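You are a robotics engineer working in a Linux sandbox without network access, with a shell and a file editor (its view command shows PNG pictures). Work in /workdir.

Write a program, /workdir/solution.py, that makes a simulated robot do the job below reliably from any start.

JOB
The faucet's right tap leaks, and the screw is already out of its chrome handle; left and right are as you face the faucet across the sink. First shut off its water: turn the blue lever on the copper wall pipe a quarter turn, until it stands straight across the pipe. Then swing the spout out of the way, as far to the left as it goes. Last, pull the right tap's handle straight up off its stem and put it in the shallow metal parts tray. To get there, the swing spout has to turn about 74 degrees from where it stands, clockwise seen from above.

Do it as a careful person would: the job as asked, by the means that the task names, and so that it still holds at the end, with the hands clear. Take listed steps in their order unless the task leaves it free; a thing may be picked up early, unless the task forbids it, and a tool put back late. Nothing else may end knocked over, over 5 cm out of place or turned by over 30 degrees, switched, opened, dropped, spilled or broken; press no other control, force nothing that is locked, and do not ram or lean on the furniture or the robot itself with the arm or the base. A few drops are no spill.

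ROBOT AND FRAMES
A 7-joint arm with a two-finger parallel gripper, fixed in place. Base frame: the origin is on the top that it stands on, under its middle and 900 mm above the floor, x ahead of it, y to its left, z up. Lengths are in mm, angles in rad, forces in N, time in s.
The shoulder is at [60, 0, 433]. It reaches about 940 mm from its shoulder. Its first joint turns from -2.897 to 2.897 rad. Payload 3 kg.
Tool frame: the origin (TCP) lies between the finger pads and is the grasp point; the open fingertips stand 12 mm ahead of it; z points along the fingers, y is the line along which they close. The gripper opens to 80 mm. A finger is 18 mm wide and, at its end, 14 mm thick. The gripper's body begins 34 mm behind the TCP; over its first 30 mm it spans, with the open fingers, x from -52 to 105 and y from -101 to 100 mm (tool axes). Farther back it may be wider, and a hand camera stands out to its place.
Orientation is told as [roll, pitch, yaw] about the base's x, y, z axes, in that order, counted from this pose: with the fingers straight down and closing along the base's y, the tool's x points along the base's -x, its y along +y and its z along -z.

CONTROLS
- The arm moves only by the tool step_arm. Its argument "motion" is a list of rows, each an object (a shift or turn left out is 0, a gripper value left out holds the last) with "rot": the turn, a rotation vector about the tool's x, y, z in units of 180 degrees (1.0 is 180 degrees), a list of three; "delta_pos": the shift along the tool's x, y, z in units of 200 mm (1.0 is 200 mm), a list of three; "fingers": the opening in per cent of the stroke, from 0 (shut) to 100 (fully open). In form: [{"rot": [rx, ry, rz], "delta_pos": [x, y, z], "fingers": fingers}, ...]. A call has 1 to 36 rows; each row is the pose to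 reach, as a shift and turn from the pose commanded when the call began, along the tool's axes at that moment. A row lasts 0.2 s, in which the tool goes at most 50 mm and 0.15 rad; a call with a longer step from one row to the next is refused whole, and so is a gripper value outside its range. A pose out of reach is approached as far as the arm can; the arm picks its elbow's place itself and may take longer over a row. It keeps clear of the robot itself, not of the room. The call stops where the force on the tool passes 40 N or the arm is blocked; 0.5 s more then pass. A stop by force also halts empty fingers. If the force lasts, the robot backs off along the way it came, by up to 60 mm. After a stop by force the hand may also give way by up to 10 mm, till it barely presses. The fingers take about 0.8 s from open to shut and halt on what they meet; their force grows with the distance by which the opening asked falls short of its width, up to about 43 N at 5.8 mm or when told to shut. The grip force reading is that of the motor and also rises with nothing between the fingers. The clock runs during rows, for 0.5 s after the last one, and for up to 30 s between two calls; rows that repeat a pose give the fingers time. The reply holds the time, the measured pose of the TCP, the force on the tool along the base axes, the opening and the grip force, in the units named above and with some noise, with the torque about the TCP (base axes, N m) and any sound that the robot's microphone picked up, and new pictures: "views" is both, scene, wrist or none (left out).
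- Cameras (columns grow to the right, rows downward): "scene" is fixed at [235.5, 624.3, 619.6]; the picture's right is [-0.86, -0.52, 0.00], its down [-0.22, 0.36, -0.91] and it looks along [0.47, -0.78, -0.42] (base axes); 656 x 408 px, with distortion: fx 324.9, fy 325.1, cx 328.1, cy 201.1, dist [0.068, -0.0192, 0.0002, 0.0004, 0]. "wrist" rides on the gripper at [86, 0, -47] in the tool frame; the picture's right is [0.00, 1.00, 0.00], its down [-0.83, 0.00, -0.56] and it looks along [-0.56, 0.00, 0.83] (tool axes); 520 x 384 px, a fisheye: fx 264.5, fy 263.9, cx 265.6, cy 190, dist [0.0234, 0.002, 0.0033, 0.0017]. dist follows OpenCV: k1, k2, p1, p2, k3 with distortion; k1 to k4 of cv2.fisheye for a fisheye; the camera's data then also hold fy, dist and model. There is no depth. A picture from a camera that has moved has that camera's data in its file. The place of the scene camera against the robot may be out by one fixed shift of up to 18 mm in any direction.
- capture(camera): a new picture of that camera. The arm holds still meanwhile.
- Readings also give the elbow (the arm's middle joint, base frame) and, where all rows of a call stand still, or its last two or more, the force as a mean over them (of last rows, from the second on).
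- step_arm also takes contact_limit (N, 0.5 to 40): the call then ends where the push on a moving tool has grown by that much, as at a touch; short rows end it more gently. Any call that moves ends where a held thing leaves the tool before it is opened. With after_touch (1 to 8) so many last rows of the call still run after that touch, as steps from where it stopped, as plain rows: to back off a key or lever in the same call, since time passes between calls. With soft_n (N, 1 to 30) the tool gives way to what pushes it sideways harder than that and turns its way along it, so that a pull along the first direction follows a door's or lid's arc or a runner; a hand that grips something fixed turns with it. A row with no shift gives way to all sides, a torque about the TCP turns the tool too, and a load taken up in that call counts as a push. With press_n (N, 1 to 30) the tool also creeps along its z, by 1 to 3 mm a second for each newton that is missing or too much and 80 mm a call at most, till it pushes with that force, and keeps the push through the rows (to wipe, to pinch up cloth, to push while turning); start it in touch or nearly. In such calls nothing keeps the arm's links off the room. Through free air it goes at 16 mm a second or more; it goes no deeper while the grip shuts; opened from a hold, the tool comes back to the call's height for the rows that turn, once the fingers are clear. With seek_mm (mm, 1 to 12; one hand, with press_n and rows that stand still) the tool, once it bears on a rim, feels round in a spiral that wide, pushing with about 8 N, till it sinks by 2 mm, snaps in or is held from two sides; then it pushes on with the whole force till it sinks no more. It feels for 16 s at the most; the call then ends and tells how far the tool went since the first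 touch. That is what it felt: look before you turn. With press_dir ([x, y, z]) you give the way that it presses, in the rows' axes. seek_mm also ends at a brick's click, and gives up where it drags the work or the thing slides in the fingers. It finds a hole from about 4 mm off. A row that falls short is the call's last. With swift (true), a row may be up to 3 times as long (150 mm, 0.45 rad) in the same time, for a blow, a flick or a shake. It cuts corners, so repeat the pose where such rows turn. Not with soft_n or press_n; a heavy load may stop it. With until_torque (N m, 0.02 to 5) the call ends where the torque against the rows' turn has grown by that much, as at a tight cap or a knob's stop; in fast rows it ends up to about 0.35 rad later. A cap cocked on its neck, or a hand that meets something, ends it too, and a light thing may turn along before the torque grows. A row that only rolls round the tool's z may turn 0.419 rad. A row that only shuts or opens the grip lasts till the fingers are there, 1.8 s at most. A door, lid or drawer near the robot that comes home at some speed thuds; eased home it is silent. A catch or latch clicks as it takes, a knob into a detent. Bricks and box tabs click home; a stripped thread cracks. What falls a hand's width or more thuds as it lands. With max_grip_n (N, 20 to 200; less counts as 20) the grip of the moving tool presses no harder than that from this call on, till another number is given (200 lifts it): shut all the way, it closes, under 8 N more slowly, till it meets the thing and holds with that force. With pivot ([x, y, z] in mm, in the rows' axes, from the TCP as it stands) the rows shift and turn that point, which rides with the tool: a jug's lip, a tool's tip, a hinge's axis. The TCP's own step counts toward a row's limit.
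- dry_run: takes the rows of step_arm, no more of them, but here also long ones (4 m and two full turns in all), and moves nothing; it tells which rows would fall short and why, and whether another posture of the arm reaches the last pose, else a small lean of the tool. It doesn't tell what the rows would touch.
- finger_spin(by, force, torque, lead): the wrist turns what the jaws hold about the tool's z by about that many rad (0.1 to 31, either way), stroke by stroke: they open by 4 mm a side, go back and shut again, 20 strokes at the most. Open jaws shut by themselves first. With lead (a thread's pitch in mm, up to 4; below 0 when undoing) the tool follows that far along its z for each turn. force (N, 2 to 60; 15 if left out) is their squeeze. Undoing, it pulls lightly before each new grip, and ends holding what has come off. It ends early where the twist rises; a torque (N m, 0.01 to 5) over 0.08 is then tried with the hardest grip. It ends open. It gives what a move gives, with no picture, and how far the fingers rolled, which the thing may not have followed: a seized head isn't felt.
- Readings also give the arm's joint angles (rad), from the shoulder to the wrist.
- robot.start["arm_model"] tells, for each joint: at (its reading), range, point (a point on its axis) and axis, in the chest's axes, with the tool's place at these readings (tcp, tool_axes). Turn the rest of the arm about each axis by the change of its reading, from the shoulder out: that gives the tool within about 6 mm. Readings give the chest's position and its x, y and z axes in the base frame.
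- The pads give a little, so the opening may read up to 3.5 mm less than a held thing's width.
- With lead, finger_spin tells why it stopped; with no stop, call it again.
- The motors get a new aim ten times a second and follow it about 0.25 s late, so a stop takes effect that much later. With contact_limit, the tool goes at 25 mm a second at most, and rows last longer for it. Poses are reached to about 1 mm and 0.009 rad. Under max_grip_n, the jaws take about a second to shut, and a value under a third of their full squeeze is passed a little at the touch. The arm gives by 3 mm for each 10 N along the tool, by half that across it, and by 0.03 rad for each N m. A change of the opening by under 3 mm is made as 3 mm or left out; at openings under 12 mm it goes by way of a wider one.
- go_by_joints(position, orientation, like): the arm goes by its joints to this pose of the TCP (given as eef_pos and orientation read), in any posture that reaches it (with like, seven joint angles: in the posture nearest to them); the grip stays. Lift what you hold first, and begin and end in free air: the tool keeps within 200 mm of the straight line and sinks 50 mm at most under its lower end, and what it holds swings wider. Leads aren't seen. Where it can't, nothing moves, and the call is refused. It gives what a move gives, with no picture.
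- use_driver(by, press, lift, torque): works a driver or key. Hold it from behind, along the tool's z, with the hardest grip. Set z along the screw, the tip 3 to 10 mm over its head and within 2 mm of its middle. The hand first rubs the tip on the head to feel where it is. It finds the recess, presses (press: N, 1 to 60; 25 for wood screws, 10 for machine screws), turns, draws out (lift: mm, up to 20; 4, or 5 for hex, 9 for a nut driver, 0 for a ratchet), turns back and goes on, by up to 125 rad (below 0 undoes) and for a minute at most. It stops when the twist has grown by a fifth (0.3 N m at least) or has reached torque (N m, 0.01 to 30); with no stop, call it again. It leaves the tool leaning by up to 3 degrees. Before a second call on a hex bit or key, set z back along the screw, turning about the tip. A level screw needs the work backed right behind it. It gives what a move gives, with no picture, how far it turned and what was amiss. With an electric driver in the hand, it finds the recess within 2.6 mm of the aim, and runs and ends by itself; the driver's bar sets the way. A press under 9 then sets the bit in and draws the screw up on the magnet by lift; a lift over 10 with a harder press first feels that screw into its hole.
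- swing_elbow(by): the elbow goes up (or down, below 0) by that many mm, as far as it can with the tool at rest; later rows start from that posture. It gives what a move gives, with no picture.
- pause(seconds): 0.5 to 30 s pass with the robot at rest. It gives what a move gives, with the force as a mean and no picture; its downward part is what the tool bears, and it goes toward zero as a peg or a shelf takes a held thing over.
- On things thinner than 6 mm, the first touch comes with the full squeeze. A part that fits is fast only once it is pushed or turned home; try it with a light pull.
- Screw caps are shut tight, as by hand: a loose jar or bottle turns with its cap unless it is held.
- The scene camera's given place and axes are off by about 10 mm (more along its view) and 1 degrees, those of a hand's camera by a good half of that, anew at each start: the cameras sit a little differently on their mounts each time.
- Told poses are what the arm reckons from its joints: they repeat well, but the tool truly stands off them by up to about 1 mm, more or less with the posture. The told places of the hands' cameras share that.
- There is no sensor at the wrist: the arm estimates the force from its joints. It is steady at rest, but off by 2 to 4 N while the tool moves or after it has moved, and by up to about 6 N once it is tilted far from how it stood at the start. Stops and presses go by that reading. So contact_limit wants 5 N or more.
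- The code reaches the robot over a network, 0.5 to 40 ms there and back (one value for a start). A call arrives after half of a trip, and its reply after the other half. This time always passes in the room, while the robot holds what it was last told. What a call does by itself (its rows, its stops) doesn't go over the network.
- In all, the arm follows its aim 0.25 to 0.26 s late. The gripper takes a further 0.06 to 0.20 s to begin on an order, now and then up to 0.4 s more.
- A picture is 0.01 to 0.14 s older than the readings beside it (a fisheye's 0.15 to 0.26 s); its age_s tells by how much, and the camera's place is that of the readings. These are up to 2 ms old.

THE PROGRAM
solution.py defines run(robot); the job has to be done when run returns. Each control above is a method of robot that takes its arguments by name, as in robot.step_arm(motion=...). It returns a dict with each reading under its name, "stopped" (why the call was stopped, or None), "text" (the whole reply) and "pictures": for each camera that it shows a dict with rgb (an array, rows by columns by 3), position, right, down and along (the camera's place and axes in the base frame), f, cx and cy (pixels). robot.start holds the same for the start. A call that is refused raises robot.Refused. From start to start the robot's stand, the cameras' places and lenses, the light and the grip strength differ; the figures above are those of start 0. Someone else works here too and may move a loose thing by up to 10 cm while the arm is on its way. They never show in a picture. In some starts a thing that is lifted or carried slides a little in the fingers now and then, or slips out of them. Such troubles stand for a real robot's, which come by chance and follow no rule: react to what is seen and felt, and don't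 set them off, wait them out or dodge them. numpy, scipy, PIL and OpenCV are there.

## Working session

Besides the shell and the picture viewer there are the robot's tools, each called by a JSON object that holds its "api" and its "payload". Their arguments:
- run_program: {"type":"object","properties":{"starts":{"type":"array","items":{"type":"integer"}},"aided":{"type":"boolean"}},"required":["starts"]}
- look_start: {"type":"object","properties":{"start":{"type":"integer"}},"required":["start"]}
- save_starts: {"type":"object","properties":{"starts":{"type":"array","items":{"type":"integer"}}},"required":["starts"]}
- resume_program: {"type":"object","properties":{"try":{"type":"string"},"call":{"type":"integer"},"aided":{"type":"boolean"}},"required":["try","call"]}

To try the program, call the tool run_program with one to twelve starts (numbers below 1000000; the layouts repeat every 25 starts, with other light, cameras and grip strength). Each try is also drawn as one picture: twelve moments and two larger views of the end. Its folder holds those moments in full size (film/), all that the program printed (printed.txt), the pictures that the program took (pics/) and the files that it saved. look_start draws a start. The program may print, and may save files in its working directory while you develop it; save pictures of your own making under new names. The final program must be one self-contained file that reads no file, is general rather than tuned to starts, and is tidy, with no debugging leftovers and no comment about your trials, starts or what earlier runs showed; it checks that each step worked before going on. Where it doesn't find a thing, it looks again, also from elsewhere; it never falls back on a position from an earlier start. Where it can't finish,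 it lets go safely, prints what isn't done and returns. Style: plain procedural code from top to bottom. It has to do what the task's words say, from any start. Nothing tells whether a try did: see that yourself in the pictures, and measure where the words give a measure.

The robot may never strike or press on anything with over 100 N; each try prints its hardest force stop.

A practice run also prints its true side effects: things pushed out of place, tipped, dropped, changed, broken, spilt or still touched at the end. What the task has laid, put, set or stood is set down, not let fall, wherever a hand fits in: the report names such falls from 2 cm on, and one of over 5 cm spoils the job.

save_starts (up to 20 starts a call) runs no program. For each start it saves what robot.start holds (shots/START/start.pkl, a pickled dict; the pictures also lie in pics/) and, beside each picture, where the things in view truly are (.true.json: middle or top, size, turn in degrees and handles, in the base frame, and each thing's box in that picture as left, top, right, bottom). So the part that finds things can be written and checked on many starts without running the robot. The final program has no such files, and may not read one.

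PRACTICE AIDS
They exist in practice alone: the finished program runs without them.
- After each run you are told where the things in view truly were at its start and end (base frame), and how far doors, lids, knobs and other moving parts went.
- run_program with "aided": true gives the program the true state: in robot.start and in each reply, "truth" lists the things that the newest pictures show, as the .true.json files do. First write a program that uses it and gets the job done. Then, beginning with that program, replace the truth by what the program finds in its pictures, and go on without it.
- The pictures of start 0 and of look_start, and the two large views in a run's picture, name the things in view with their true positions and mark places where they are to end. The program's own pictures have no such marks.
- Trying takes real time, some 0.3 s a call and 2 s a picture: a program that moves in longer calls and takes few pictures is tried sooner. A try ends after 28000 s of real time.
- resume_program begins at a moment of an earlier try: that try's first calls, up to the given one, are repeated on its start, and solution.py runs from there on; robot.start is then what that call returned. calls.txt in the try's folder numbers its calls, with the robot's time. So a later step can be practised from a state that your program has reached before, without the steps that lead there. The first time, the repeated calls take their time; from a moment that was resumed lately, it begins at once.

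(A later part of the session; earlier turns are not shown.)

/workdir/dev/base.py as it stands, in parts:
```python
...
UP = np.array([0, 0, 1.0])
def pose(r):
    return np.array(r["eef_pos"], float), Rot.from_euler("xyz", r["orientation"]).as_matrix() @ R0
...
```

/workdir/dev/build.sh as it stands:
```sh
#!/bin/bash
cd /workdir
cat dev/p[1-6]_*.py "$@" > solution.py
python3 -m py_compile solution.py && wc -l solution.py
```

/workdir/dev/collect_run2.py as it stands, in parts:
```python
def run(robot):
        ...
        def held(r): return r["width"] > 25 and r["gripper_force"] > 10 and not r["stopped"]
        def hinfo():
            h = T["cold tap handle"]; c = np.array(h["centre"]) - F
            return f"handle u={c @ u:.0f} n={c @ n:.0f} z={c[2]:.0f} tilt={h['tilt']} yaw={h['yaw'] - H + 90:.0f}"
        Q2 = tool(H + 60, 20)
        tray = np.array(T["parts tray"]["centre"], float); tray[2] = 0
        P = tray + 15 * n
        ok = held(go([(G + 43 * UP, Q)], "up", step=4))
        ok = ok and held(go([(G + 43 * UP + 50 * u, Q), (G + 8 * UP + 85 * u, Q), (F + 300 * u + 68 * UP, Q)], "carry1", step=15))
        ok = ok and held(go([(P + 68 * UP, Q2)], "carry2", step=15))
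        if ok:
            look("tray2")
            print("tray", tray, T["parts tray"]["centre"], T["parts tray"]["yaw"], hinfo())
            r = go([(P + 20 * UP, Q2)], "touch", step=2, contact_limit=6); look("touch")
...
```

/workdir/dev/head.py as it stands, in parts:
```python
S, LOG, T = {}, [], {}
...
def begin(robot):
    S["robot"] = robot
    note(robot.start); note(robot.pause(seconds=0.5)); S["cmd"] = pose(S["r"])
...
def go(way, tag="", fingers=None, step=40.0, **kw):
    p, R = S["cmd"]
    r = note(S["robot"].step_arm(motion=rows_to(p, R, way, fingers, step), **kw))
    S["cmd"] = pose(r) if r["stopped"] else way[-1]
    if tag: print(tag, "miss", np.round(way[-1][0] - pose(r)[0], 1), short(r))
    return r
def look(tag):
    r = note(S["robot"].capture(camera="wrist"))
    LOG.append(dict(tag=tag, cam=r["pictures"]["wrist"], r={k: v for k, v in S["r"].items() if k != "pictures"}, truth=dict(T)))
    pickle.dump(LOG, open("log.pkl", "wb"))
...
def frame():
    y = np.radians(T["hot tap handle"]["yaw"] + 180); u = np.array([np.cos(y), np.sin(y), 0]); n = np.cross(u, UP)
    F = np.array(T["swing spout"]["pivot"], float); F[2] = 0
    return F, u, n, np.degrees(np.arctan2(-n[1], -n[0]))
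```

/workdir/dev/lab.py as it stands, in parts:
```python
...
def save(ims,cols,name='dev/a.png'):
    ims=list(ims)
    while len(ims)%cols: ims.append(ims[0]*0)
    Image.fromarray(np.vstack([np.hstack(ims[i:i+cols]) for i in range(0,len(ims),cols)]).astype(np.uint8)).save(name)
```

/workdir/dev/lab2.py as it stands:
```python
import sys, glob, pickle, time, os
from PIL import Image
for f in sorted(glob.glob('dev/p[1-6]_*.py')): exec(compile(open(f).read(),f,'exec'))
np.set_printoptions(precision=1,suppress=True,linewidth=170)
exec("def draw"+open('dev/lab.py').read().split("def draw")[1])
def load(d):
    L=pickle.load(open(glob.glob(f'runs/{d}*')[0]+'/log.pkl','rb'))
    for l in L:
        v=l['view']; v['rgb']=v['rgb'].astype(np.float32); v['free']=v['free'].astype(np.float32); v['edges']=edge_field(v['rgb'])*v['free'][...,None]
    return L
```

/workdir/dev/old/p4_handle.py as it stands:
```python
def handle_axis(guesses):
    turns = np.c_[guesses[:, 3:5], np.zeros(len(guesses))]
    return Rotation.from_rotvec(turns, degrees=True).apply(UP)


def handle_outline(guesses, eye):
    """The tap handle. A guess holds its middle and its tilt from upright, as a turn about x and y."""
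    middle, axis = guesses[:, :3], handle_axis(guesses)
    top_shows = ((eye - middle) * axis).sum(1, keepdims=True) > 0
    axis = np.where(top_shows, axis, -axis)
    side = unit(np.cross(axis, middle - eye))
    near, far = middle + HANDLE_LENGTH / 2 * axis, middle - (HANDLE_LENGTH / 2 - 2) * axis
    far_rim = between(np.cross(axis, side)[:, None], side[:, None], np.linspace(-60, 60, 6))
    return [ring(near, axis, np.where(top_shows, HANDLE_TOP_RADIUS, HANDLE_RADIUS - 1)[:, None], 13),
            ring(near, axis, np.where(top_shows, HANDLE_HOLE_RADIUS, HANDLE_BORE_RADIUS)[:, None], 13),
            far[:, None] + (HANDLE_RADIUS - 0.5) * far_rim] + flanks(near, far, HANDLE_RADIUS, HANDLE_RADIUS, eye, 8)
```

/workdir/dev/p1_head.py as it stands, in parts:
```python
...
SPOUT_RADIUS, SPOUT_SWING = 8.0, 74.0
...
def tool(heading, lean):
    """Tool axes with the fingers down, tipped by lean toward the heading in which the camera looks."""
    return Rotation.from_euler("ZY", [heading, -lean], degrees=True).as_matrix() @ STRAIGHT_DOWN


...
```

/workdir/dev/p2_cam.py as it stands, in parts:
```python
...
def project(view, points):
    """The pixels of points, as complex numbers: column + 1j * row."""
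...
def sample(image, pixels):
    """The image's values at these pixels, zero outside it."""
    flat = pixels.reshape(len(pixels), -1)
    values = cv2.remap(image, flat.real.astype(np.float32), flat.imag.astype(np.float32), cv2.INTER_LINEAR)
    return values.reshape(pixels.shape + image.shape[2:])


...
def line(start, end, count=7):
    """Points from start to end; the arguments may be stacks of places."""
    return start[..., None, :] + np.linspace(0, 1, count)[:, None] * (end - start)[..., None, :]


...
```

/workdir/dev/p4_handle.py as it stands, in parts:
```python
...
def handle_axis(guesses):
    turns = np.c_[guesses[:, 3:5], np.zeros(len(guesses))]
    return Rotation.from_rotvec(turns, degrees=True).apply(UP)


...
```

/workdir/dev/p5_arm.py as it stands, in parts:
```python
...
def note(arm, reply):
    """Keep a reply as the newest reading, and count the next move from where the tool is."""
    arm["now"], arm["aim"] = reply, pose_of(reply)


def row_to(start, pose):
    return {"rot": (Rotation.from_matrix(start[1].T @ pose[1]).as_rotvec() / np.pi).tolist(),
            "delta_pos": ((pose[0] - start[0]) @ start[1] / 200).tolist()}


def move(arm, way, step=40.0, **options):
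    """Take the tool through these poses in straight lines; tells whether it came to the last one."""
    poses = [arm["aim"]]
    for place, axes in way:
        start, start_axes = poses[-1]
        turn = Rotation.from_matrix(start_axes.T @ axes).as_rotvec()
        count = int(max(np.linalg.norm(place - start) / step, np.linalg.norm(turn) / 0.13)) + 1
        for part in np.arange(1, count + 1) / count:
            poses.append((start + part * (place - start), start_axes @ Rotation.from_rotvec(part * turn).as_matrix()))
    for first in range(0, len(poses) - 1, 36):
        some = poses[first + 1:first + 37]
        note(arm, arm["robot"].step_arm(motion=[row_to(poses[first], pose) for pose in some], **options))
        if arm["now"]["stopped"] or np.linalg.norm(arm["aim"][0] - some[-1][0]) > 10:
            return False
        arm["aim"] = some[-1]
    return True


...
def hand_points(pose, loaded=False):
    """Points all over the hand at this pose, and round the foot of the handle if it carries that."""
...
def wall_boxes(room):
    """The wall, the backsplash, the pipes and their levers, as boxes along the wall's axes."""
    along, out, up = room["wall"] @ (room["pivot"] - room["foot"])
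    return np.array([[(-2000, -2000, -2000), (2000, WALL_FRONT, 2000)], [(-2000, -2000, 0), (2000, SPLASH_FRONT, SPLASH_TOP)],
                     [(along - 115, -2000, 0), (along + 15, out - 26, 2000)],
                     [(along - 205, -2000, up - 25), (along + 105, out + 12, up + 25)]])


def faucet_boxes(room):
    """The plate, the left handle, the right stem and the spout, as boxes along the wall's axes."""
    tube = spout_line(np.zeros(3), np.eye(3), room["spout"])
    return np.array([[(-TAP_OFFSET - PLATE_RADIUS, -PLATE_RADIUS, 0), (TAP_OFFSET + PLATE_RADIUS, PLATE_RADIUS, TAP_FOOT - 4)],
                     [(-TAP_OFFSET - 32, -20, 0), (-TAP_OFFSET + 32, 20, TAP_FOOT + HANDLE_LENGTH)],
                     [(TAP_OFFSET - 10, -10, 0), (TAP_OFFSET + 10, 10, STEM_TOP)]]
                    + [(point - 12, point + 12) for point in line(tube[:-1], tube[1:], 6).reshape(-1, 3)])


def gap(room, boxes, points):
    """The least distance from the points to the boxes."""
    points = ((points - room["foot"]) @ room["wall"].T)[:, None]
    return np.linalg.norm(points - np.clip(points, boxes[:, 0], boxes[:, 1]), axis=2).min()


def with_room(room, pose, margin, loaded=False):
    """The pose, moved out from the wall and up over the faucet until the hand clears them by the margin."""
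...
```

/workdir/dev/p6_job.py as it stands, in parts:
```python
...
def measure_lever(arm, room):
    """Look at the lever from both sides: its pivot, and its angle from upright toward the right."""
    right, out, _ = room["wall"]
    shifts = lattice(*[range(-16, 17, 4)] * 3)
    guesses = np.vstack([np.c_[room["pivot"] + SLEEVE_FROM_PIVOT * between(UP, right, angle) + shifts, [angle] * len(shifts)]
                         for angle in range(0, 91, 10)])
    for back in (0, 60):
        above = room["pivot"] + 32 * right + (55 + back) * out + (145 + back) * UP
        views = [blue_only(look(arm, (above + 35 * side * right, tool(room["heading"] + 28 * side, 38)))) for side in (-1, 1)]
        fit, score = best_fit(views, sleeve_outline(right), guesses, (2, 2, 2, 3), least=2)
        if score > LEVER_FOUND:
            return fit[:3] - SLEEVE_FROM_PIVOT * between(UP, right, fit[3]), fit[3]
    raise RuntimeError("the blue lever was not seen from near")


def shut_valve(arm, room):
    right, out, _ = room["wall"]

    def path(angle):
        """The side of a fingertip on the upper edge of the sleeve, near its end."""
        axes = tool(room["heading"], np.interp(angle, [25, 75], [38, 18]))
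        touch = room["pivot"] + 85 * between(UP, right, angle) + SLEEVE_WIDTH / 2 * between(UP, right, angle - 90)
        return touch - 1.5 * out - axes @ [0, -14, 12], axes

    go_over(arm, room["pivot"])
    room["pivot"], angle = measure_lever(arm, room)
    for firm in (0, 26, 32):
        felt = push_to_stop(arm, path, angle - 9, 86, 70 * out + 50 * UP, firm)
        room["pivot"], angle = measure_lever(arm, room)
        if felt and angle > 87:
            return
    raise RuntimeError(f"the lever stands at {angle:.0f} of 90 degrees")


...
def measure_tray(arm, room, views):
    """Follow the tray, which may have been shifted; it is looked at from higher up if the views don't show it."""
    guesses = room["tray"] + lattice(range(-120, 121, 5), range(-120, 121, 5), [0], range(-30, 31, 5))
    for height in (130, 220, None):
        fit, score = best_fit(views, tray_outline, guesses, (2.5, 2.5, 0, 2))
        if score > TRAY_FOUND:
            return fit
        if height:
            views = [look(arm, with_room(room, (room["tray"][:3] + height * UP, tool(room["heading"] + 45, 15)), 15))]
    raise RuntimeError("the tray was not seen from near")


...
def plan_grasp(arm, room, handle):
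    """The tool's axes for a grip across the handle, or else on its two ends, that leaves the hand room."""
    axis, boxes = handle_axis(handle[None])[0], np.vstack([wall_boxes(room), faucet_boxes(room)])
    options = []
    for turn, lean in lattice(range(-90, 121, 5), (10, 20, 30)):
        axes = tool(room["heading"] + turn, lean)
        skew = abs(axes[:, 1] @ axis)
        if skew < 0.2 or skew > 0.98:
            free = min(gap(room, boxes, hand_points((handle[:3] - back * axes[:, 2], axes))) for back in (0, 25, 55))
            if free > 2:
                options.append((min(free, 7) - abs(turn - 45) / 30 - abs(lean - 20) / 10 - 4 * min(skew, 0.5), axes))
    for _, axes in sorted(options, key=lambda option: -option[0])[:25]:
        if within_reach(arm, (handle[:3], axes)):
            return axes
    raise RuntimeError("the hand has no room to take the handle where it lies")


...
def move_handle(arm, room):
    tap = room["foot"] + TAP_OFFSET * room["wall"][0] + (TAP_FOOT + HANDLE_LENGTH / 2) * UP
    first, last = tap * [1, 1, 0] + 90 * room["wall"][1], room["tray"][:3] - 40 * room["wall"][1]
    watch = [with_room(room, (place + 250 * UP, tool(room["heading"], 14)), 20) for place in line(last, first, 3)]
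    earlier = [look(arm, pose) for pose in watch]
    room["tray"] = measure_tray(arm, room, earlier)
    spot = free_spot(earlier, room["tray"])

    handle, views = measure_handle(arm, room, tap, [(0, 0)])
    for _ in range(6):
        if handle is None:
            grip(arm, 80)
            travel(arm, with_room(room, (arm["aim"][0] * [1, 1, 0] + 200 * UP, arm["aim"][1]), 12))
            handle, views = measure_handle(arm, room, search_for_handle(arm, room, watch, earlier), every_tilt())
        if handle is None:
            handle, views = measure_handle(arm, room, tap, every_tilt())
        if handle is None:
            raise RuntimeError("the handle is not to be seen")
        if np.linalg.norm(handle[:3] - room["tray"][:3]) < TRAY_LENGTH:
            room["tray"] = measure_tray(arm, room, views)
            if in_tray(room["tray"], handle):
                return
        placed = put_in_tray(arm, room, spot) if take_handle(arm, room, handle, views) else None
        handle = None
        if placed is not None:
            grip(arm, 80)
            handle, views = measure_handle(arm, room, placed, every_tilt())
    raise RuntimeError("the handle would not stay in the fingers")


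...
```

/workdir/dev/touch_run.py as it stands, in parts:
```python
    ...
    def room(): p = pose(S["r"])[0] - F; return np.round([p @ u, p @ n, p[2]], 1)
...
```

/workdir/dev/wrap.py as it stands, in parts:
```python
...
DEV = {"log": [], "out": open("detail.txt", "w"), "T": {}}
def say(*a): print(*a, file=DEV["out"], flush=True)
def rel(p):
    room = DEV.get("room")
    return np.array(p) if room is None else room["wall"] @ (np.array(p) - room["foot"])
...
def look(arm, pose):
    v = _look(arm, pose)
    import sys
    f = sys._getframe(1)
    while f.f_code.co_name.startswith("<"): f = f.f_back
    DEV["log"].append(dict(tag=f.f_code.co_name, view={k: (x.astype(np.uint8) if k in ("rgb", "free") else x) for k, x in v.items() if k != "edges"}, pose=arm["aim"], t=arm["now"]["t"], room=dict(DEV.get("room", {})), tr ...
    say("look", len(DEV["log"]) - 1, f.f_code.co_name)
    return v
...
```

View /workdir/dev/a.png

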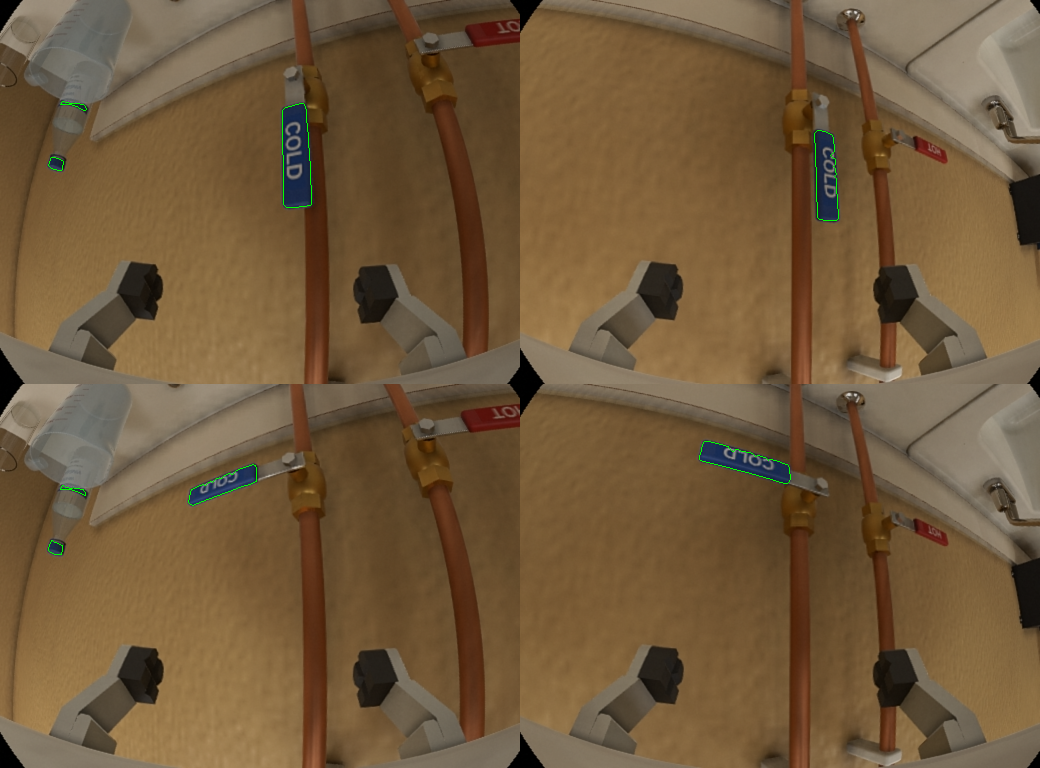

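```bash
cd /workdir && python3 - <<'E'
p=open('dev/p5_arm.py').read()
p=p.replace("some[-1][0]) > 10:","some[-1][0]) > 22:")
open('dev/p5_arm.py','w').write(p)
p=open('dev/p6_job.py').read()
p=p.replace('''above = room["pivot"] + 32 * right''','''above = room["pivot"] + 20 * right''').replace("above + 35 * side * right","above + 65 * side * right")
p=p.replace('''        room["pivot"], angle = measure_lever(arm, room)
        if felt''','''        angle = measure_lever(arm, room)[1]
        if felt''')
open('dev/p6_job.py','w').write(p)
E
dev/build.sh dev/wrap.py
```

```text
828 solution.py
```

{"api": "run_program", "payload": {"starts": [101]}}

```text
start 101: the program crashed; ended at 120 s after 84 calls; force stops 0; side effects: none; picture: runs/013_start101/film.png
truly, at the start (base frame, mm): cold shut-off valve middle [562.0, 392.0, 285.0], turned to 90.0 degrees (shut 0.0, open 90.0); swing spout middle [110.0, 719.0, 121.0], turned to 17.0 degrees (shut -60.0, open 60.0); hot shut-off valve middle [452.0, 502.0, 230.0], turned to -0.0 degrees (shut 0.0, open 90.0); worn washer middle [438.0, 333.0, 6.0], turned -45.0 degrees; small o-ring middle [415.0, 359.0, 5.0], turned -45.0 degrees; thread tape spool middle [498.0, 265.0, 8.0], turned -45.0 degrees; parts tray middle [385.0, 350.0, 7.0], turned -45.0 degrees; new washer middle [392.0, 386.0, 6.0], turned -45.0 degrees; lid middle [576.0, 223.0, 24.0], turned -45.0 degrees
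truly, at the end (base frame, mm): cold shut-off valve middle [600.0, 354.0, 230.0], turned to -0.0 degrees (shut 0.0, open 90.0); swing spout middle [77.0, 795.0, 121.0], turned to -60.0 degrees (shut -60.0, open 60.0); cold tap handle middle [180.0, 739.0, 52.0], turned -45.0 degrees; hot tap handle middle [102.0, 817.0, 52.0], turned 135.0 degrees; spout outlet middle [-4.0, 817.0, 137.0], turned to 0.0 degrees (shut 0.0, open 0.0); hot shut-off valve middle [452.0, 502.0, 230.0], turned to -0.0 degrees (shut 0.0, open 90.0); flat screwdriver middle [169.0, 276.0, 13.0], turned -111.0 degrees
truly, parts that move: cold shut-off valve turns from 0 (shut) to 90 (open) degrees: 90 at the start, -0 to 90 on the way, -0 at the end; swing spout turns from -60 (shut) to 60 (open) degrees: 17 at the start, -60 to 17 on the way, -60 at the end; hot shut-off valve turns from 0 (shut) to 90 (open) degrees: -0 at the start, -0 to -0 on the way, -0 at the end; spout outlet turns from 0 (shut) to 0 (open) degrees: 0 at the start, 0 to 0 on the way, 0 at the end; aerators drawer slides from 0 (shut) to 115 (open) mm: 0 at the start, 0 to 0 on the way, 0 at the end; nuts drawer slides from 0 (shut) to 115 (open) mm: 0 at the start, 0 to 0 on the way, 0 at the end; caps drawer slides from 0 (shut) to 115 (open) mm: 0 at the start, 0 to 0 on the way, 0 at the end
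Done: shut the valve
Done: swing the spout to the left
Traceback (most recent call last):
  File "solution.py", line 827, in run
    try: _run(robot)
         ~~~~^^^^^^^
  File "solution.py", line 786, in run
    to_do[0][1](arm, room)
    ~~~~~~~~~~~^^^^^^^^^^^
  File "solution.py", line 768, in move_handle
    placed = put_in_tray(arm, room, spot) if take_handle(arm, room, handle, views) else None
                                             ~~~~~~~~~~~^^^^^^^^^^^^^^^^^^^^^^^^^^
  File "solution.py", line 680, in take_handle
    axes = plan_grasp(arm, room, handle)
  File "solution.py", line 673, in plan_grasp
    if within_reach(arm, (handle[:3], axes)):
       ~~~~~~~~~~~~^^^^^^^^^^^^^^^^^^^^^^^^^
  File "solution.py", line 815, in within_reach
    ok = _reach(arm, pose); say("reach", ok, bearing(-pose[1][:, 0]) - DEV["room"]["heading"], np.degrees(np.arcsin(pose[1][2, 0]))); return ok
  File "solution.py", line 416, in within_reach
    return "row" not in str(arm["robot"].dry_run(motion=[row_to(arm["aim"], pose)])["would fall short"])
                            ~~~~~~~~~~~~~~~~~~~~~~~~~~~~~~~~~~~~~~~~~~~~~~~~~~~~~~~^^^^^^^^^^^^^^^^^^^^
KeyError: 'would fall short'
```

```bash
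cd /workdir && python3 - <<'E'
p=open('dev/p5_arm.py').read()
p=p.replace('''return "row" not in str(arm["robot"].dry_run(motion=[row_to(arm["aim"], pose)])["would fall short"])''','''return not arm["robot"].dry_run(motion=[row_to(arm["aim"], pose)]).get("would fall short")''')
open('dev/p5_arm.py','w').write(p)
E
dev/build.sh dev/wrap.py; wc -l dev/p[1-6]*; grep -v "^move 1 {} .*True" runs/013_start101/detail.txt | cut -c1-150; grep -i dry runs/013_start101/calls.txt | cut -c1-300
```

```text
828 solution.py
   70 dev/p1_head.py
  136 dev/p2_cam.py
  122 dev/p3_find.py
   45 dev/p4_handle.py
  139 dev/p5_arm.py
  280 dev/p6_job.py
  792 total
FIT sleeve 7 [565.6 390.6 294.8] [0.] 0.71 abs [565.6 390.6 294.8] cpu 0.4
FIT faucet 7 [152.8 766.6   0. ] [10.5] 0.45 abs [152.8 766.6   0. ] cpu 3.3
FIT tray 7 [390.  349.6   0. ] [134.5] 0.75 abs [390.  349.6   0. ] cpu 0.5
ROOM {'wall': array([[ 0.7, -0.7,  0. ],
       [-0.7, -0.7, -0. ],
       [ 0. ,  0. ,  1. ]]), 'heading': np.float64(44.99999999999999), 'pivot': array([565.6, 390.6, 231.8]), 'foot': array([152.8, 766.6,   0. ]), 's
look 0 measure_lever
look 1 measure_lever
FIT sleeve 2 [555.1 -26.5 293.3] [-0.4] 0.63 abs [564.1 392.9 293.3] cpu 0.1
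grip 0 0.0 19.8 [-0.7, -1.0, 1.0]
move 1 {'contact_limit': 8} to [519.2 -20.6 322.2] at [519.  -20.5 321.7] t 41.1 F [-0.8, 1.4, 2.9] 0.0 19.1 True  q 
move 18 {} to [625.7 -24.3 256.1] at [620.4 -25.1 261.1] t 45.2 F [-7.4, 6.2, 11.4] 0.0 19.0 True  q 
grip 80 79.8 0.0 [0.7, 0.4, -1.7]
look 2 measure_lever
look 3 measure_lever
FIT sleeve 2 [618.5 -26.2 230. ] [89.6] 0.54 abs [608.7 347.8 230. ] cpu 0.1
look 4 measure_faucet
look 5 measure_faucet
FIT faucet 2 [-12.9  -2.    0. ] [16.7] 0.59 abs [145.1 777.1   0. ] cpu 0.2
grip 0 0.0 21.1 [-0.3, -0.6, -1.1]
move 1 {'contact_limit': 8} to [ 74.5  95.2 143. ] at [ 74.3  95.3 143.6] t 83.3 F [0.6, 0.2, 1.3] 0.0 20.5 True  q 
move 18 {} to [-66.6  76.8 143. ] at [-66.1  77.9 144.5] t 87.4 F [-1.8, -4.0, 3.7] 0.0 20.4 True  q 
grip 80 80.1 0.0 [0.6, -1.4, 0.6]
look 6 measure_faucet
look 7 measure_faucet
FIT faucet 2 [-1.1 -1.1  0. ] [-59.5] 0.57 abs [145.1 778.6   0. ] cpu 0.2
look 8 move_handle
look 9 move_handle
look 10 move_handle
FIT tray 3 [476.  136.4   0. ] [135.8] 0.86 abs [385.3 345.6   0. ] cpu 0.5
look 11 measure_handle
look 12 measure_handle
look 13 measure_handle
FIT handle 3 [51.1  1.6 56.5] [0. 0.] 0.57 abs [180.1 741.4  56.5] cpu 0.2
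84 119.6 s dry_run
```

{"api": "run_program", "payload": {"starts": [102]}}

```text
start 102: the program crashed; ended at 137 s after 99 calls; force stops 0; side effects: none; picture: runs/014_start102/film.png
truly, at the start (base frame, mm): cold shut-off valve middle [703.0, 251.0, 285.0], turned to 90.0 degrees (shut 0.0, open 90.0); swing spout middle [251.0, 578.0, 121.0], turned to 17.0 degrees (shut -60.0, open 60.0); hot shut-off valve middle [594.0, 360.0, 230.0], turned to -0.0 degrees (shut 0.0, open 90.0)
truly, at the end (base frame, mm): cold shut-off valve middle [742.0, 212.0, 230.0], turned to -0.0 degrees (shut 0.0, open 90.0); swing spout middle [218.0, 654.0, 121.0], turned to -60.0 degrees (shut -60.0, open 60.0); cold tap handle middle [330.0, 599.0, 58.0], turned 30.0 degrees; spout outlet middle [137.0, 675.0, 137.0], turned to 0.0 degrees (shut 0.0, open 0.0); hot index cap middle [247.0, 672.0, 76.0], turned 135.0 degrees; hot tap handle middle [244.0, 675.0, 52.0], turned 135.0 degrees; hot shut-off valve middle [594.0, 360.0, 230.0], turned to -0.0 degrees (shut 0.0, open 90.0); flat screwdriver middle [311.0, 134.0, 13.0], turned -111.0 degrees; new washer middle [509.0, 262.0, 6.0], turned -45.0 degrees
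truly, parts that move: cold shut-off valve turns from 0 (shut) to 90 (open) degrees: 90 at the start, -0 to 90 on the way, -0 at the end; swing spout turns from -60 (shut) to 60 (open) degrees: 17 at the start, -60 to 17 on the way, -60 at the end; hot shut-off valve turns from 0 (shut) to 90 (open) degrees: -0 at the start, -0 to -0 on the way, -0 at the end; spout outlet turns from 0 (shut) to 0 (open) degrees: 0 at the start, 0 to 0 on the way, 0 at the end; aerators drawer slides from 0 (shut) to 115 (open) mm: 0 at the start, 0 to 0 on the way, 0 at the end; nuts drawer slides from 0 (shut) to 115 (open) mm: 0 at the start, 0 to 0 on the way, 0 at the end; caps drawer slides from 0 (shut) to 115 (open) mm: 0 at the start, 0 to 0 on the way, 0 at the end
Done: shut the valve
Done: swing the spout to the left
Traceback (most recent call last):
  File "solution.py", line 827, in run
    try: _run(robot)
         ~~~~^^^^^^^
  File "solution.py", line 786, in run
    to_do[0][1](arm, room)
    ~~~~~~~~~~~^^^^^^^^^^^
  File "solution.py", line 759, in move_handle
    handle, views = measure_handle(arm, room, search_for_handle(arm, room, watch, earlier), every_tilt())
                                              ~~~~~~~~~~~~~~~~~^^^^^^^^^^^^^^^^^^^^^^^^^^^
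  File "solution.py", line 743, in search_for_handle
    return find_handle([look(arm, pose) for pose in watch], earlier, spots)[0]
           ~~~~~~~~~~~^^^^^^^^^^^^^^^^^^^^^^^^^^^^^^^^^^^^^^^^^^^^^^^^^^^^^
  File "solution.py", line 368, in find_handle
    gain += sample(cv2.GaussianBlur(more, (0, 0), 8), project(view, spots[:, None]))[:, 0]
            ~~~~~~^^^^^^^^^^^^^^^^^^^^^^^^^^^^^^^^^^^^^^^^^^^^^^^^^^^^^^^^^^^^^^^^^^
  File "solution.py", line 104, in sample
    values = cv2.remap(image, flat.real.astype(np.float32), flat.imag.astype(np.float32), cv2.INTER_LINEAR)
cv2.error: OpenCV(4.12.0) /io/opencv/modules/imgproc/src/imgwarp.cpp:1713: error: (-215:Assertion failed) dst.cols < SHRT_MAX && dst.rows < SHRT_MAX && src.cols < SHRT_MAX && src.rows < SHRT_MAX in function 'remap'
```

```bash
cd /workdir && sed -n '/look 8/,$p' runs/014_start102/detail.txt | cut -c1-230; tail -22 runs/014_start102/calls.txt
python3 - <<'E'
exec(open('dev/lab2.py').read())
L=load('014_start102')
save([l['view']['rgb'] for l in L[8:]],3)
E
```

```text
look 8 move_handle
move 1 {} to [261.6  91.5 250. ] at [260.6  91.9 251.1] t 106.1 F [0.2, -0.5, -0.5] 80.0 0.1 True  q 
look 9 move_handle
move 1 {} to [ 50.8  90.  250. ] at [ 51.2  91.6 249.7] t 108.0 F [-1.5, 2.0, -1.0] 80.0 0.0 True  q 
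look 10 move_handle
FIT tray 3 [472.4 136.1   0. ] [135.3] 0.86 abs [519.9 201.1   0. ] cpu 0.5
move 1 {} to [ 50.8  26.7 177.5] at [ 51.   26.5 178.5] t 111.3 F [-2.4, -0.9, -0.7] 80.0 0.0 True  q 
look 11 measure_handle
move 1 {} to [ 50.8  -0.  177.5] at [ 50.7  -0.6 177.4] t 114.0 F [-2.7, -0.1, 0.3] 80.0 0.2 True  q 
look 12 measure_handle
move 1 {} to [ 50.8  15.  177.5] at [ 51.1  15.4 176.9] t 116.0 F [-0.6, 2.0, -0.7] 80.0 0.0 True  q 
look 13 measure_handle
FIT handle 3 [49.5 -3.4 52.5] [0. 0.] 0.54 abs [319.6 598.8  52.5] cpu 0.2
reach True 54.99999999999999 -30.000000000000004
move 1 {} to [ 72.   12.3 160.1] at [ 70.9  12.6 161.4] t 118.7 F [-0.7, 2.3, 0.2] 80.0 0.0 True  q 
move 1 {} to [ 72.   12.3 100.1] at [ 71.7  12.7 100.4] t 119.6 F [-0.1, 2.2, 0.3] 80.0 0.1 True  q 
look 14 take_handle
grip 64 64.0 0.1 [0.2, 2.0, -0.1]
move 1 {'contact_limit': 8} to [49.5 -3.4 52.5] at [49.5 -4.3 52.2] t 123.5 F [-2.8, 1.7, -0.3] 64.0 0.0 True  q 
grip 0 36.6 40.6 [-2.7, 2.2, 0.1]
move 43 {} to [442.4 144.3  61.5] at [72.2 -2.8 99.1] t 127.8 F [-0.7, 1.7, -0.9] 0.0 28.4 False stopped in row 9: the held thing left the tool; the commanded pose is now the me q [0.559, 0.915, 0.489, 2.005, -0.293, -0.037, -0.61
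grip 0 0.0 28.0 [-0.8, 2.9, -1.8]
grip 80 79.9 0.2 [-0.8, 2.8, -1.8]
move 1 {} to [ 72.2  -2.8 200. ] at [ 72.2  -2.3 199.7] t 131.2 F [-0.7, 3.0, -2.3] 79.9 0.0 True  q 
move 1 {} to [472.4  93.  250. ] at [472.8  93.7 250. ] t 133.9 F [-2.5, 0.7, -1.0] 79.9 0.0 True  q 
look 15 search_for_handle
move 1 {} to [261.6  91.5 250. ] at [260.3  91.8 249.9] t 135.7 F [-0.1, 0.3, 0.4] 79.9 0.0 True  q 
look 16 search_for_handle
move 1 {} to [ 50.8  90.  250. ] at [ 51.   90.2 250.3] t 137.4 F [-0.1, 0.5, -0.3] 79.9 0.1 True  q 
look 17 search_for_handle
78 111.3 s capture
79 114.0 s step_arm
80 114.0 s capture
81 116.0 s step_arm
82 116.0 s capture
83 117.4 s dry_run
84 118.7 s step_arm
85 119.6 s step_arm
86 119.7 s capture
87 120.8 s step_arm
88 123.5 s step_arm
89 125.2 s step_arm
90 127.8 s step_arm
91 128.5 s step_arm
92 130.1 s step_arm
93 131.2 s step_arm
94 133.9 s step_arm
95 133.9 s capture
96 135.7 s step_arm
97 135.7 s capture
98 137.4 s step_arm
99 137.5 s capture
```

View /workdir/dev/a.png

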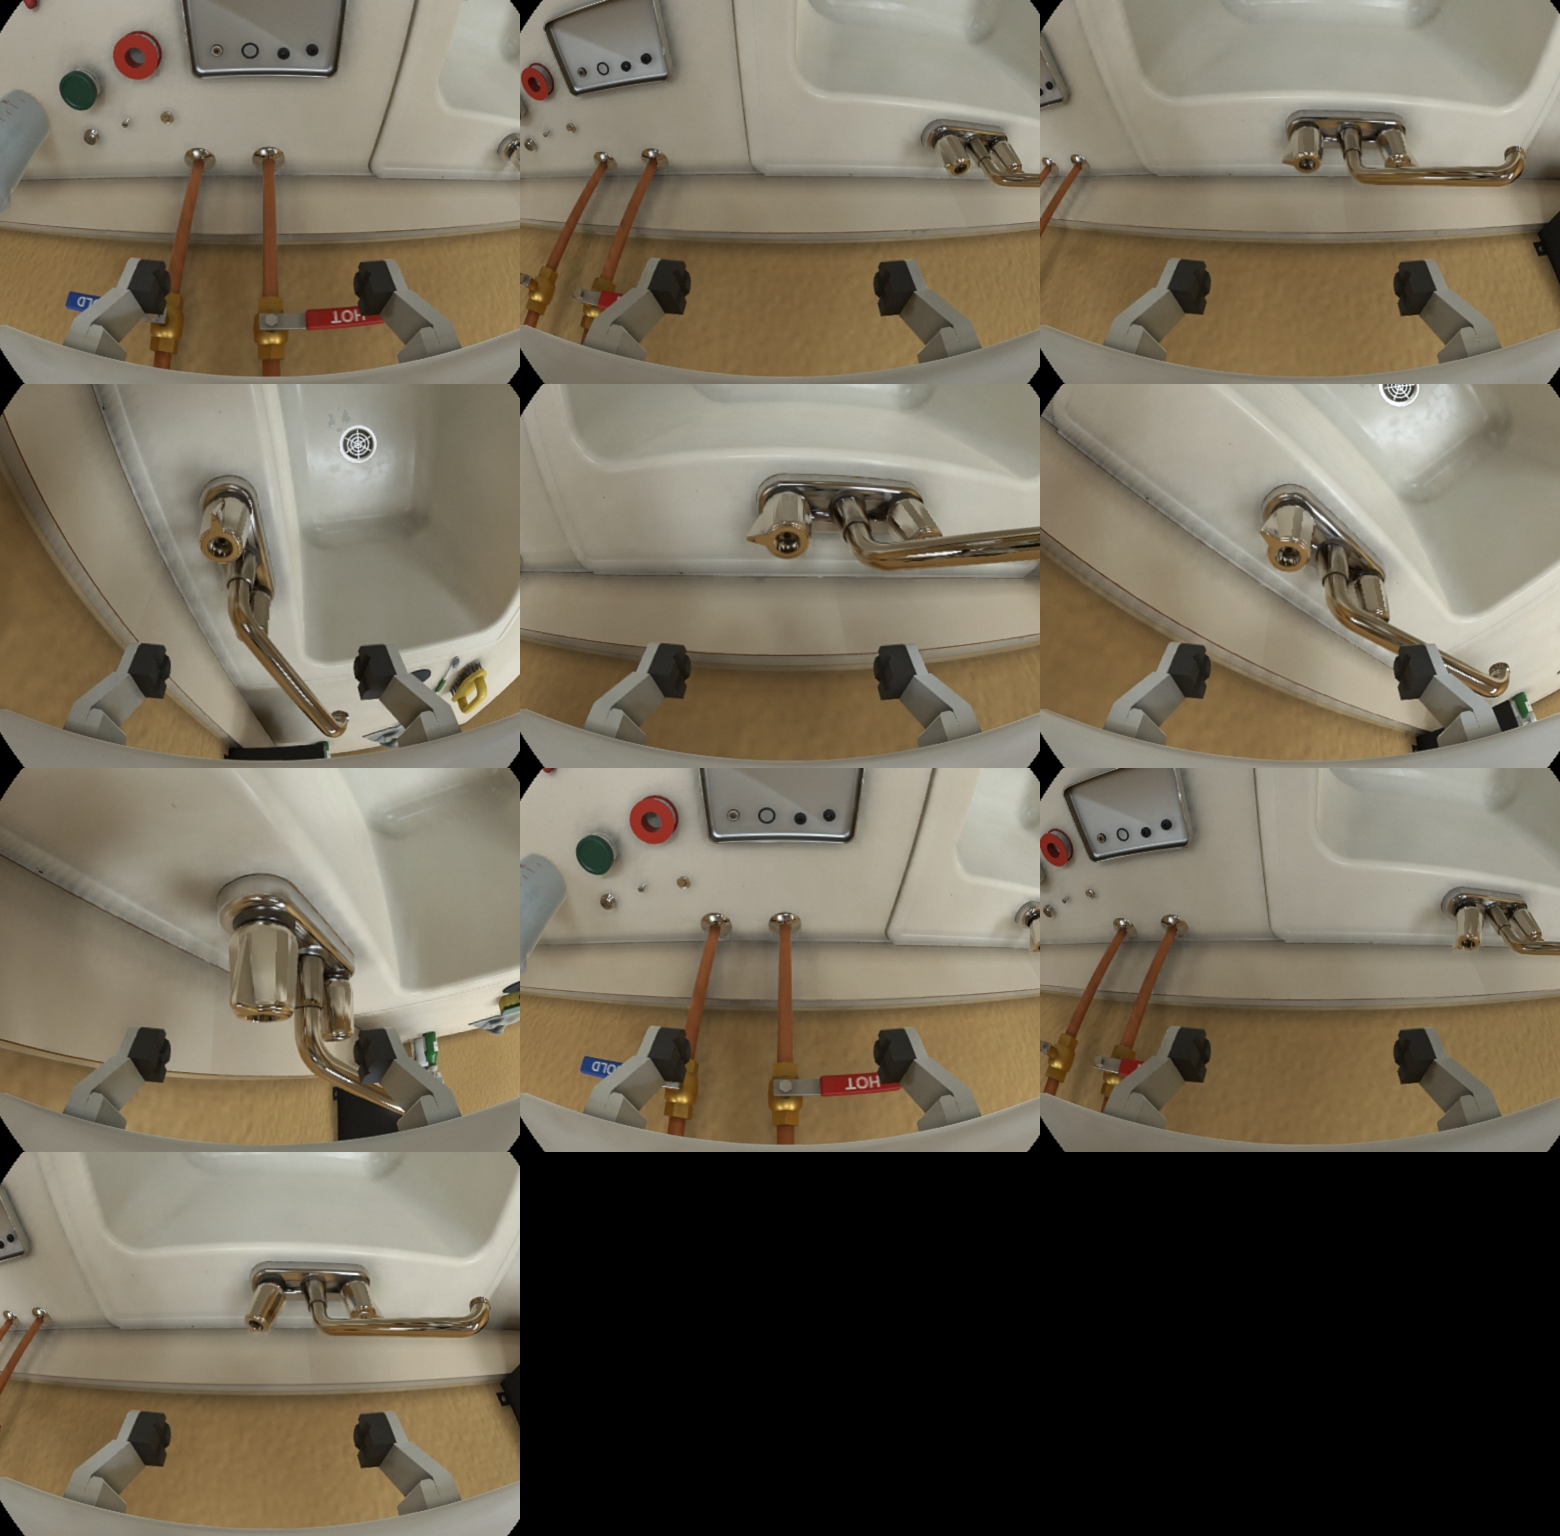

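```bash
cd /workdir && cat > dev/lift_run.py <<'E'
def run(robot):
    begin(robot); look("first")
    F, u, n, H = frame()
    G, Q = pose(S["r"])
    def info(tag):
        look(tag); h = T["cold tap handle"]; r = S["r"]; c = np.array(h["centre"]) - r["eef_pos"]
        print(tag, r["t"], r["eef_pos"][2], np.round([c @ u, c @ n, c[2]]), h["tilt"], round(h["yaw"] - H + 90), r["width"], r["gripper_force"], r["force"], (r["stopped"] or "")[:40])
    info("held")
    go([(G + z * UP, Q) for z in (3, 6, 10, 15, 26, 37, 48, 49, 50, 51, 52, 53)], step=14); info("up")
E
cat dev/base.py dev/head.py dev/lift_run.py > solution.py
```

```text
(no output)
```

{"api": "resume_program", "payload": {"try": "014_start102", "call": 89, "aided": true}}

```text
start 102: the program ran to its end; ended at 128 s after 5 calls; force stops 0; side effects: none; picture: runs/015_start102/film.png
truly, at the start (base frame, mm): cold shut-off valve middle [703.0, 251.0, 285.0], turned to 90.0 degrees (shut 0.0, open 90.0); swing spout middle [251.0, 578.0, 121.0], turned to 17.0 degrees (shut -60.0, open 60.0); hot shut-off valve middle [594.0, 360.0, 230.0], turned to -0.0 degrees (shut 0.0, open 90.0)
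truly, at the end (base frame, mm): cold shut-off valve middle [742.0, 212.0, 230.0], turned to -0.0 degrees (shut 0.0, open 90.0); swing spout middle [218.0, 654.0, 121.0], turned to -60.0 degrees (shut -60.0, open 60.0); cold tap handle middle [325.0, 591.0, 59.0], turned -21.0 degrees; hot index cap middle [247.0, 672.0, 76.0], turned 135.0 degrees; hot tap handle middle [244.0, 675.0, 52.0], turned 135.0 degrees; spout outlet middle [137.0, 675.0, 137.0], turned to 0.0 degrees (shut 0.0, open 0.0); hot shut-off valve middle [594.0, 360.0, 230.0], turned to -0.0 degrees (shut 0.0, open 90.0); flat screwdriver middle [311.0, 134.0, 13.0], turned -111.0 degrees
truly, parts that move: cold shut-off valve turns from 0 (shut) to 90 (open) degrees: 90 at the start, -0 to 90 on the way, -0 at the end; swing spout turns from -60 (shut) to 60 (open) degrees: 17 at the start, -60 to 17 on the way, -60 at the end; hot shut-off valve turns from 0 (shut) to 90 (open) degrees: -0 at the start, -0 to -0 on the way, -0 at the end; spout outlet turns from 0 (shut) to 0 (open) degrees: 0 at the start, 0 to 0 on the way, 0 at the end
held 126.2 52.3 [ 2. -1. -0.] 0 0 36.6 41.4 [-2.6, 2.5, 0.1] 
up 128.3 102.5 [  9.   2. -44.] 27 24 4.0 0.1 [-1.0, 1.2, -2.4] stopped in row 9: the held thing left th
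```

```bash
cd /workdir && python3 - <<'E'
p=open('dev/p4_handle.py').read()
p=p.replace('''        gain += sample(cv2.GaussianBlur(more, (0, 0), 8), project(view, spots[:, None]))[:, 0]''','''        pixels = project(view, spots)
        gain += ndimage.map_coordinates(cv2.GaussianBlur(more, (0, 0), 8), [pixels.imag, pixels.real], order=1)''')
open('dev/p4_handle.py','w').write(p)
p=open('dev/p6_job.py').read()
p=p.replace('''tool(room["heading"] + 45, 15)), 15))]''','''tool(room["heading"] + 45, 0)), 15))]''')
p=p.replace('''    first, last = tap * [1, 1, 0] + 90 * room["wall"][1], room["tray"][:3] - 40 * room["wall"][1]
    watch = [with_room(room, (place + 250 * UP, tool(room["heading"], 14)), 20) for place in line(last, first, 3)]''','''    watch = [with_room(room, (place + 240 * UP, tool(room["heading"], 0)), 20)
             for place in line(room["tray"][:3], tap * [1, 1, 0] + 60 * room["wall"][1], 3)]''')
open('dev/p6_job.py','w').write(p)
E
python3 - <<'E'
exec(open('/workdir/dev/lab2.py').read())
L=load('014_start102'); room=L[-1]['room']; W=room['wall']
G=room['foot']+np.array([50.8,0,52.5])@W
for lean in (10,20,30):
    for turn in range(15,75,5):
        ax=tool(room['heading']+turn,lean); P=hand_points((G,ax))
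        fb=faucet_boxes(room); g=[gap(room,fb[i:i+1],P) for i in range(len(fb))]
        print(f"{turn}:{gap(room,wall_boxes(room),P):.0f}/{min(g):.0f}({np.argmin(g)})",end=' ')
    print()
L=pickle.load(open('runs/015_start102/log.pkl','rb')); print(L[-1]['truth']['cold tap handle']); print(L[0]['truth']['cold tap handle'])
print([k for k in L[-1]['truth']])
save([cv2.resize(l['cam']['rgb'],None,fx=1.5,fy=1.5) for l in L[1:]],2)
E
```

```text
15:43/0(3) 20:43/0(4) 25:38/0(4) 30:31/0(4) 35:24/0(8) 40:17/0(8) 45:11/0(8) 50:6/2(10) 55:1/4(12) 60:0/1(13) 65:0/0(13) 70:0/0(13) 
15:53/0(3) 20:53/0(3) 25:46/0(4) 30:38/0(4) 35:31/0(4) 40:24/3(8) 45:17/5(8) 50:11/9(8) 55:6/11(13) 60:1/11(13) 65:0/10(13) 70:0/10(13) 
15:64/0(4) 20:60/0(4) 25:53/0(4) 30:45/0(4) 35:37/0(4) 40:30/3(4) 45:23/6(4) 50:17/8(4) 55:11/11(4) 60:5/13(0) 65:1/13(0) 70:0/13(0) 
{'name': 'cold tap handle', 'centre': [325.0, 591.0, 59.0], 'size': [46.0, 38.0, 48.0], 'yaw': -21.0, 'tilt': 27, 'foot_top_z': [24.0, 93.0]}
{'name': 'cold tap handle', 'centre': [321.0, 598.0, 52.0], 'size': [46.0, 38.0, 48.0], 'yaw': -45.0, 'tilt': 0, 'foot_top_z': [28.0, 76.0]}
['cold shut-off valve', 'swing spout', 'cold tap handle', 'hot tap handle', 'hot index cap', 'spout outlet', 'hot shut-off valve', 'flat screwdriver', 'parts tray']
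```

View /workdir/dev/a.png

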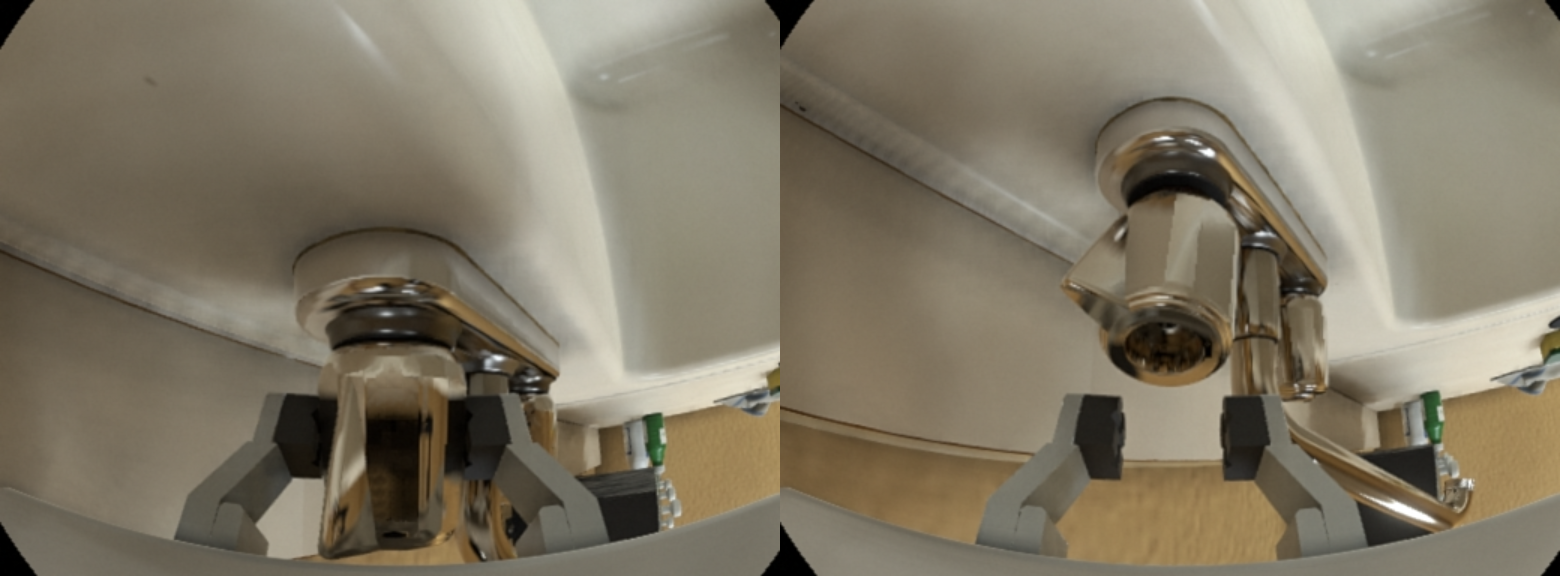

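```bash
cd /workdir && python3 - <<'E'
p=open('dev/p5_arm.py').read()
p=p.replace("[(point - 12, point + 12) for point in line(tube[:-1], tube[1:], 6).reshape(-1, 3)]","[(point - SPOUT_RADIUS, point + SPOUT_RADIUS) for point in line(tube[:-1], tube[1:], 8).reshape(-1, 3)]")
open('dev/p5_arm.py','w').write(p)
p=open('dev/p6_job.py').read()
p=p.replace('''        if skew < 0.2 or skew > 0.98:''','''        if skew < 0.45 or skew > 0.96:''').replace('''min(free, 7) - abs(turn - 45) / 30 - abs(lean - 20) / 10 - 4 * min(skew, 0.5)''','''min(free, 7) - abs(turn - 45) / 30 - abs(lean - 20) / 10 - 8 * min(skew, 0.45)''')
open('dev/p6_job.py','w').write(p)
p=open('dev/wrap.py').read()
p=p.replace('''truth=arm["now"].get("truth")))''','''truth=dict(DEV["T"]), fix=arm["fix"]))''')
p=p.replace('''    say("look", len(DEV["log"]) - 1, f.f_code.co_name)''','''    say("look", len(DEV["log"]) - 1, f.f_code.co_name, hinfo())''')
p=p.replace('''def run(robot):
    try: _run(robot)''','''def hinfo():
    h = DEV["T"].get("cold tap handle")
    return "" if h is None else f"TRUE {rel(h['centre'])} tilt {h['tilt']} yaw {(h['yaw'] - DEV['room']['heading'] + 270) % 360 - 180:.0f}"
class Spy:
    def __init__(self, r): self.r = r
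    def __getattr__(self, k): return getattr(self.r, k)
    def capture(self, **k):
        r = self.r.capture(**k)
        for t in r.get("truth", []): DEV["T"][t["name"]] = t
        return r
def run(robot):
    try: _run(Spy(robot))''')
open('dev/wrap.py','w').write(p)
E
cat > dev/inject.py <<'E'
_carry, _row, _move2 = carry_way, row_to, move
def carry_way(*a):
    way = _carry(*a); DEV["carry"] = way; return way
def row_to(a, b):
    r = _row(a, b)
    if DEV.get("open_from") is not None:
        DEV["count"] += 1
        if DEV["count"] > DEV["open_from"]: r["fingers"] = DEV["open_to"]
    return r
def move(arm, way, step=40.0, **k):
    if way is DEV.get("carry") and DROPS:
        cut = DROPS.pop(0)
        base = arm["aim"][0]; n = 0
        for p, _ in way[:cut]: n += int(np.linalg.norm(p - base) / step) + 1; base = p
        DEV.update(open_from=n, count=0, open_to=min(100, (arm["now"]["width"] + 8) / 0.8))
        _move2(arm, way[:cut + 3], step, **k); DEV["open_from"] = None
        print("drop at", cut, rel(way[min(cut, len(way) - 1)][0])); say("DROP", cut)
        return False
    return _move2(arm, way, step, **k)
_mh = measure_handle
def measure_handle(arm, room, guess, tilts):
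    h, v = _mh(arm, room, guess, tilts)
    print("  measured", None if h is None else (rel(h[:3]), (room["wall"] @ handle_axis(h[None])[0]).round(1)), "from", rel(guess[:3]), hinfo())
    return h, v
def _run(robot):
    arm = {"robot": robot, "fix": np.array(FIX)}
    note(arm, robot.pause(seconds=0.5)); DEV["room"] = room = {k: np.array(v) if isinstance(v, list) else v for k, v in ROOM.items()}
    try: move_handle(arm, room); print("done")
    except RuntimeError as e: print("FAILED", e)
E
cat > dev/mk.py <<'E'
import sys,pickle,glob,subprocess,re,numpy as np
d=glob.glob(f'runs/{sys.argv[1]}*')[0]; L=pickle.load(open(d+'/log.pkl','rb'))
l=[l for l in L if l['tag']=='move_handle'][0]
room={k:np.asarray(v).tolist() for k,v in l['room'].items()}
fix=l['fix'].tolist() if 'fix' in l else [float(x) for x in re.findall(r'\} \[(.*)\]',open(d+'/detail.txt').read())[0].split()]
open('dev/tmp_consts.py','w').write(f"ROOM={room}\nFIX={fix}\nDROPS={sys.argv[2]}\n")
subprocess.run(['dev/build.sh','dev/wrap.py','dev/tmp_consts.py','dev/inject.py'])
t=l['t']; prev=[x for x in L if x['t']<t][-1]['t']
print([c for c in open(d+'/calls.txt') if f' {prev} s' in c])
E
python3 dev/mk.py 014 "[4,7,10,20]"
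```

```text
871 solution.py
['69 101.4 s step_arm\n']
```

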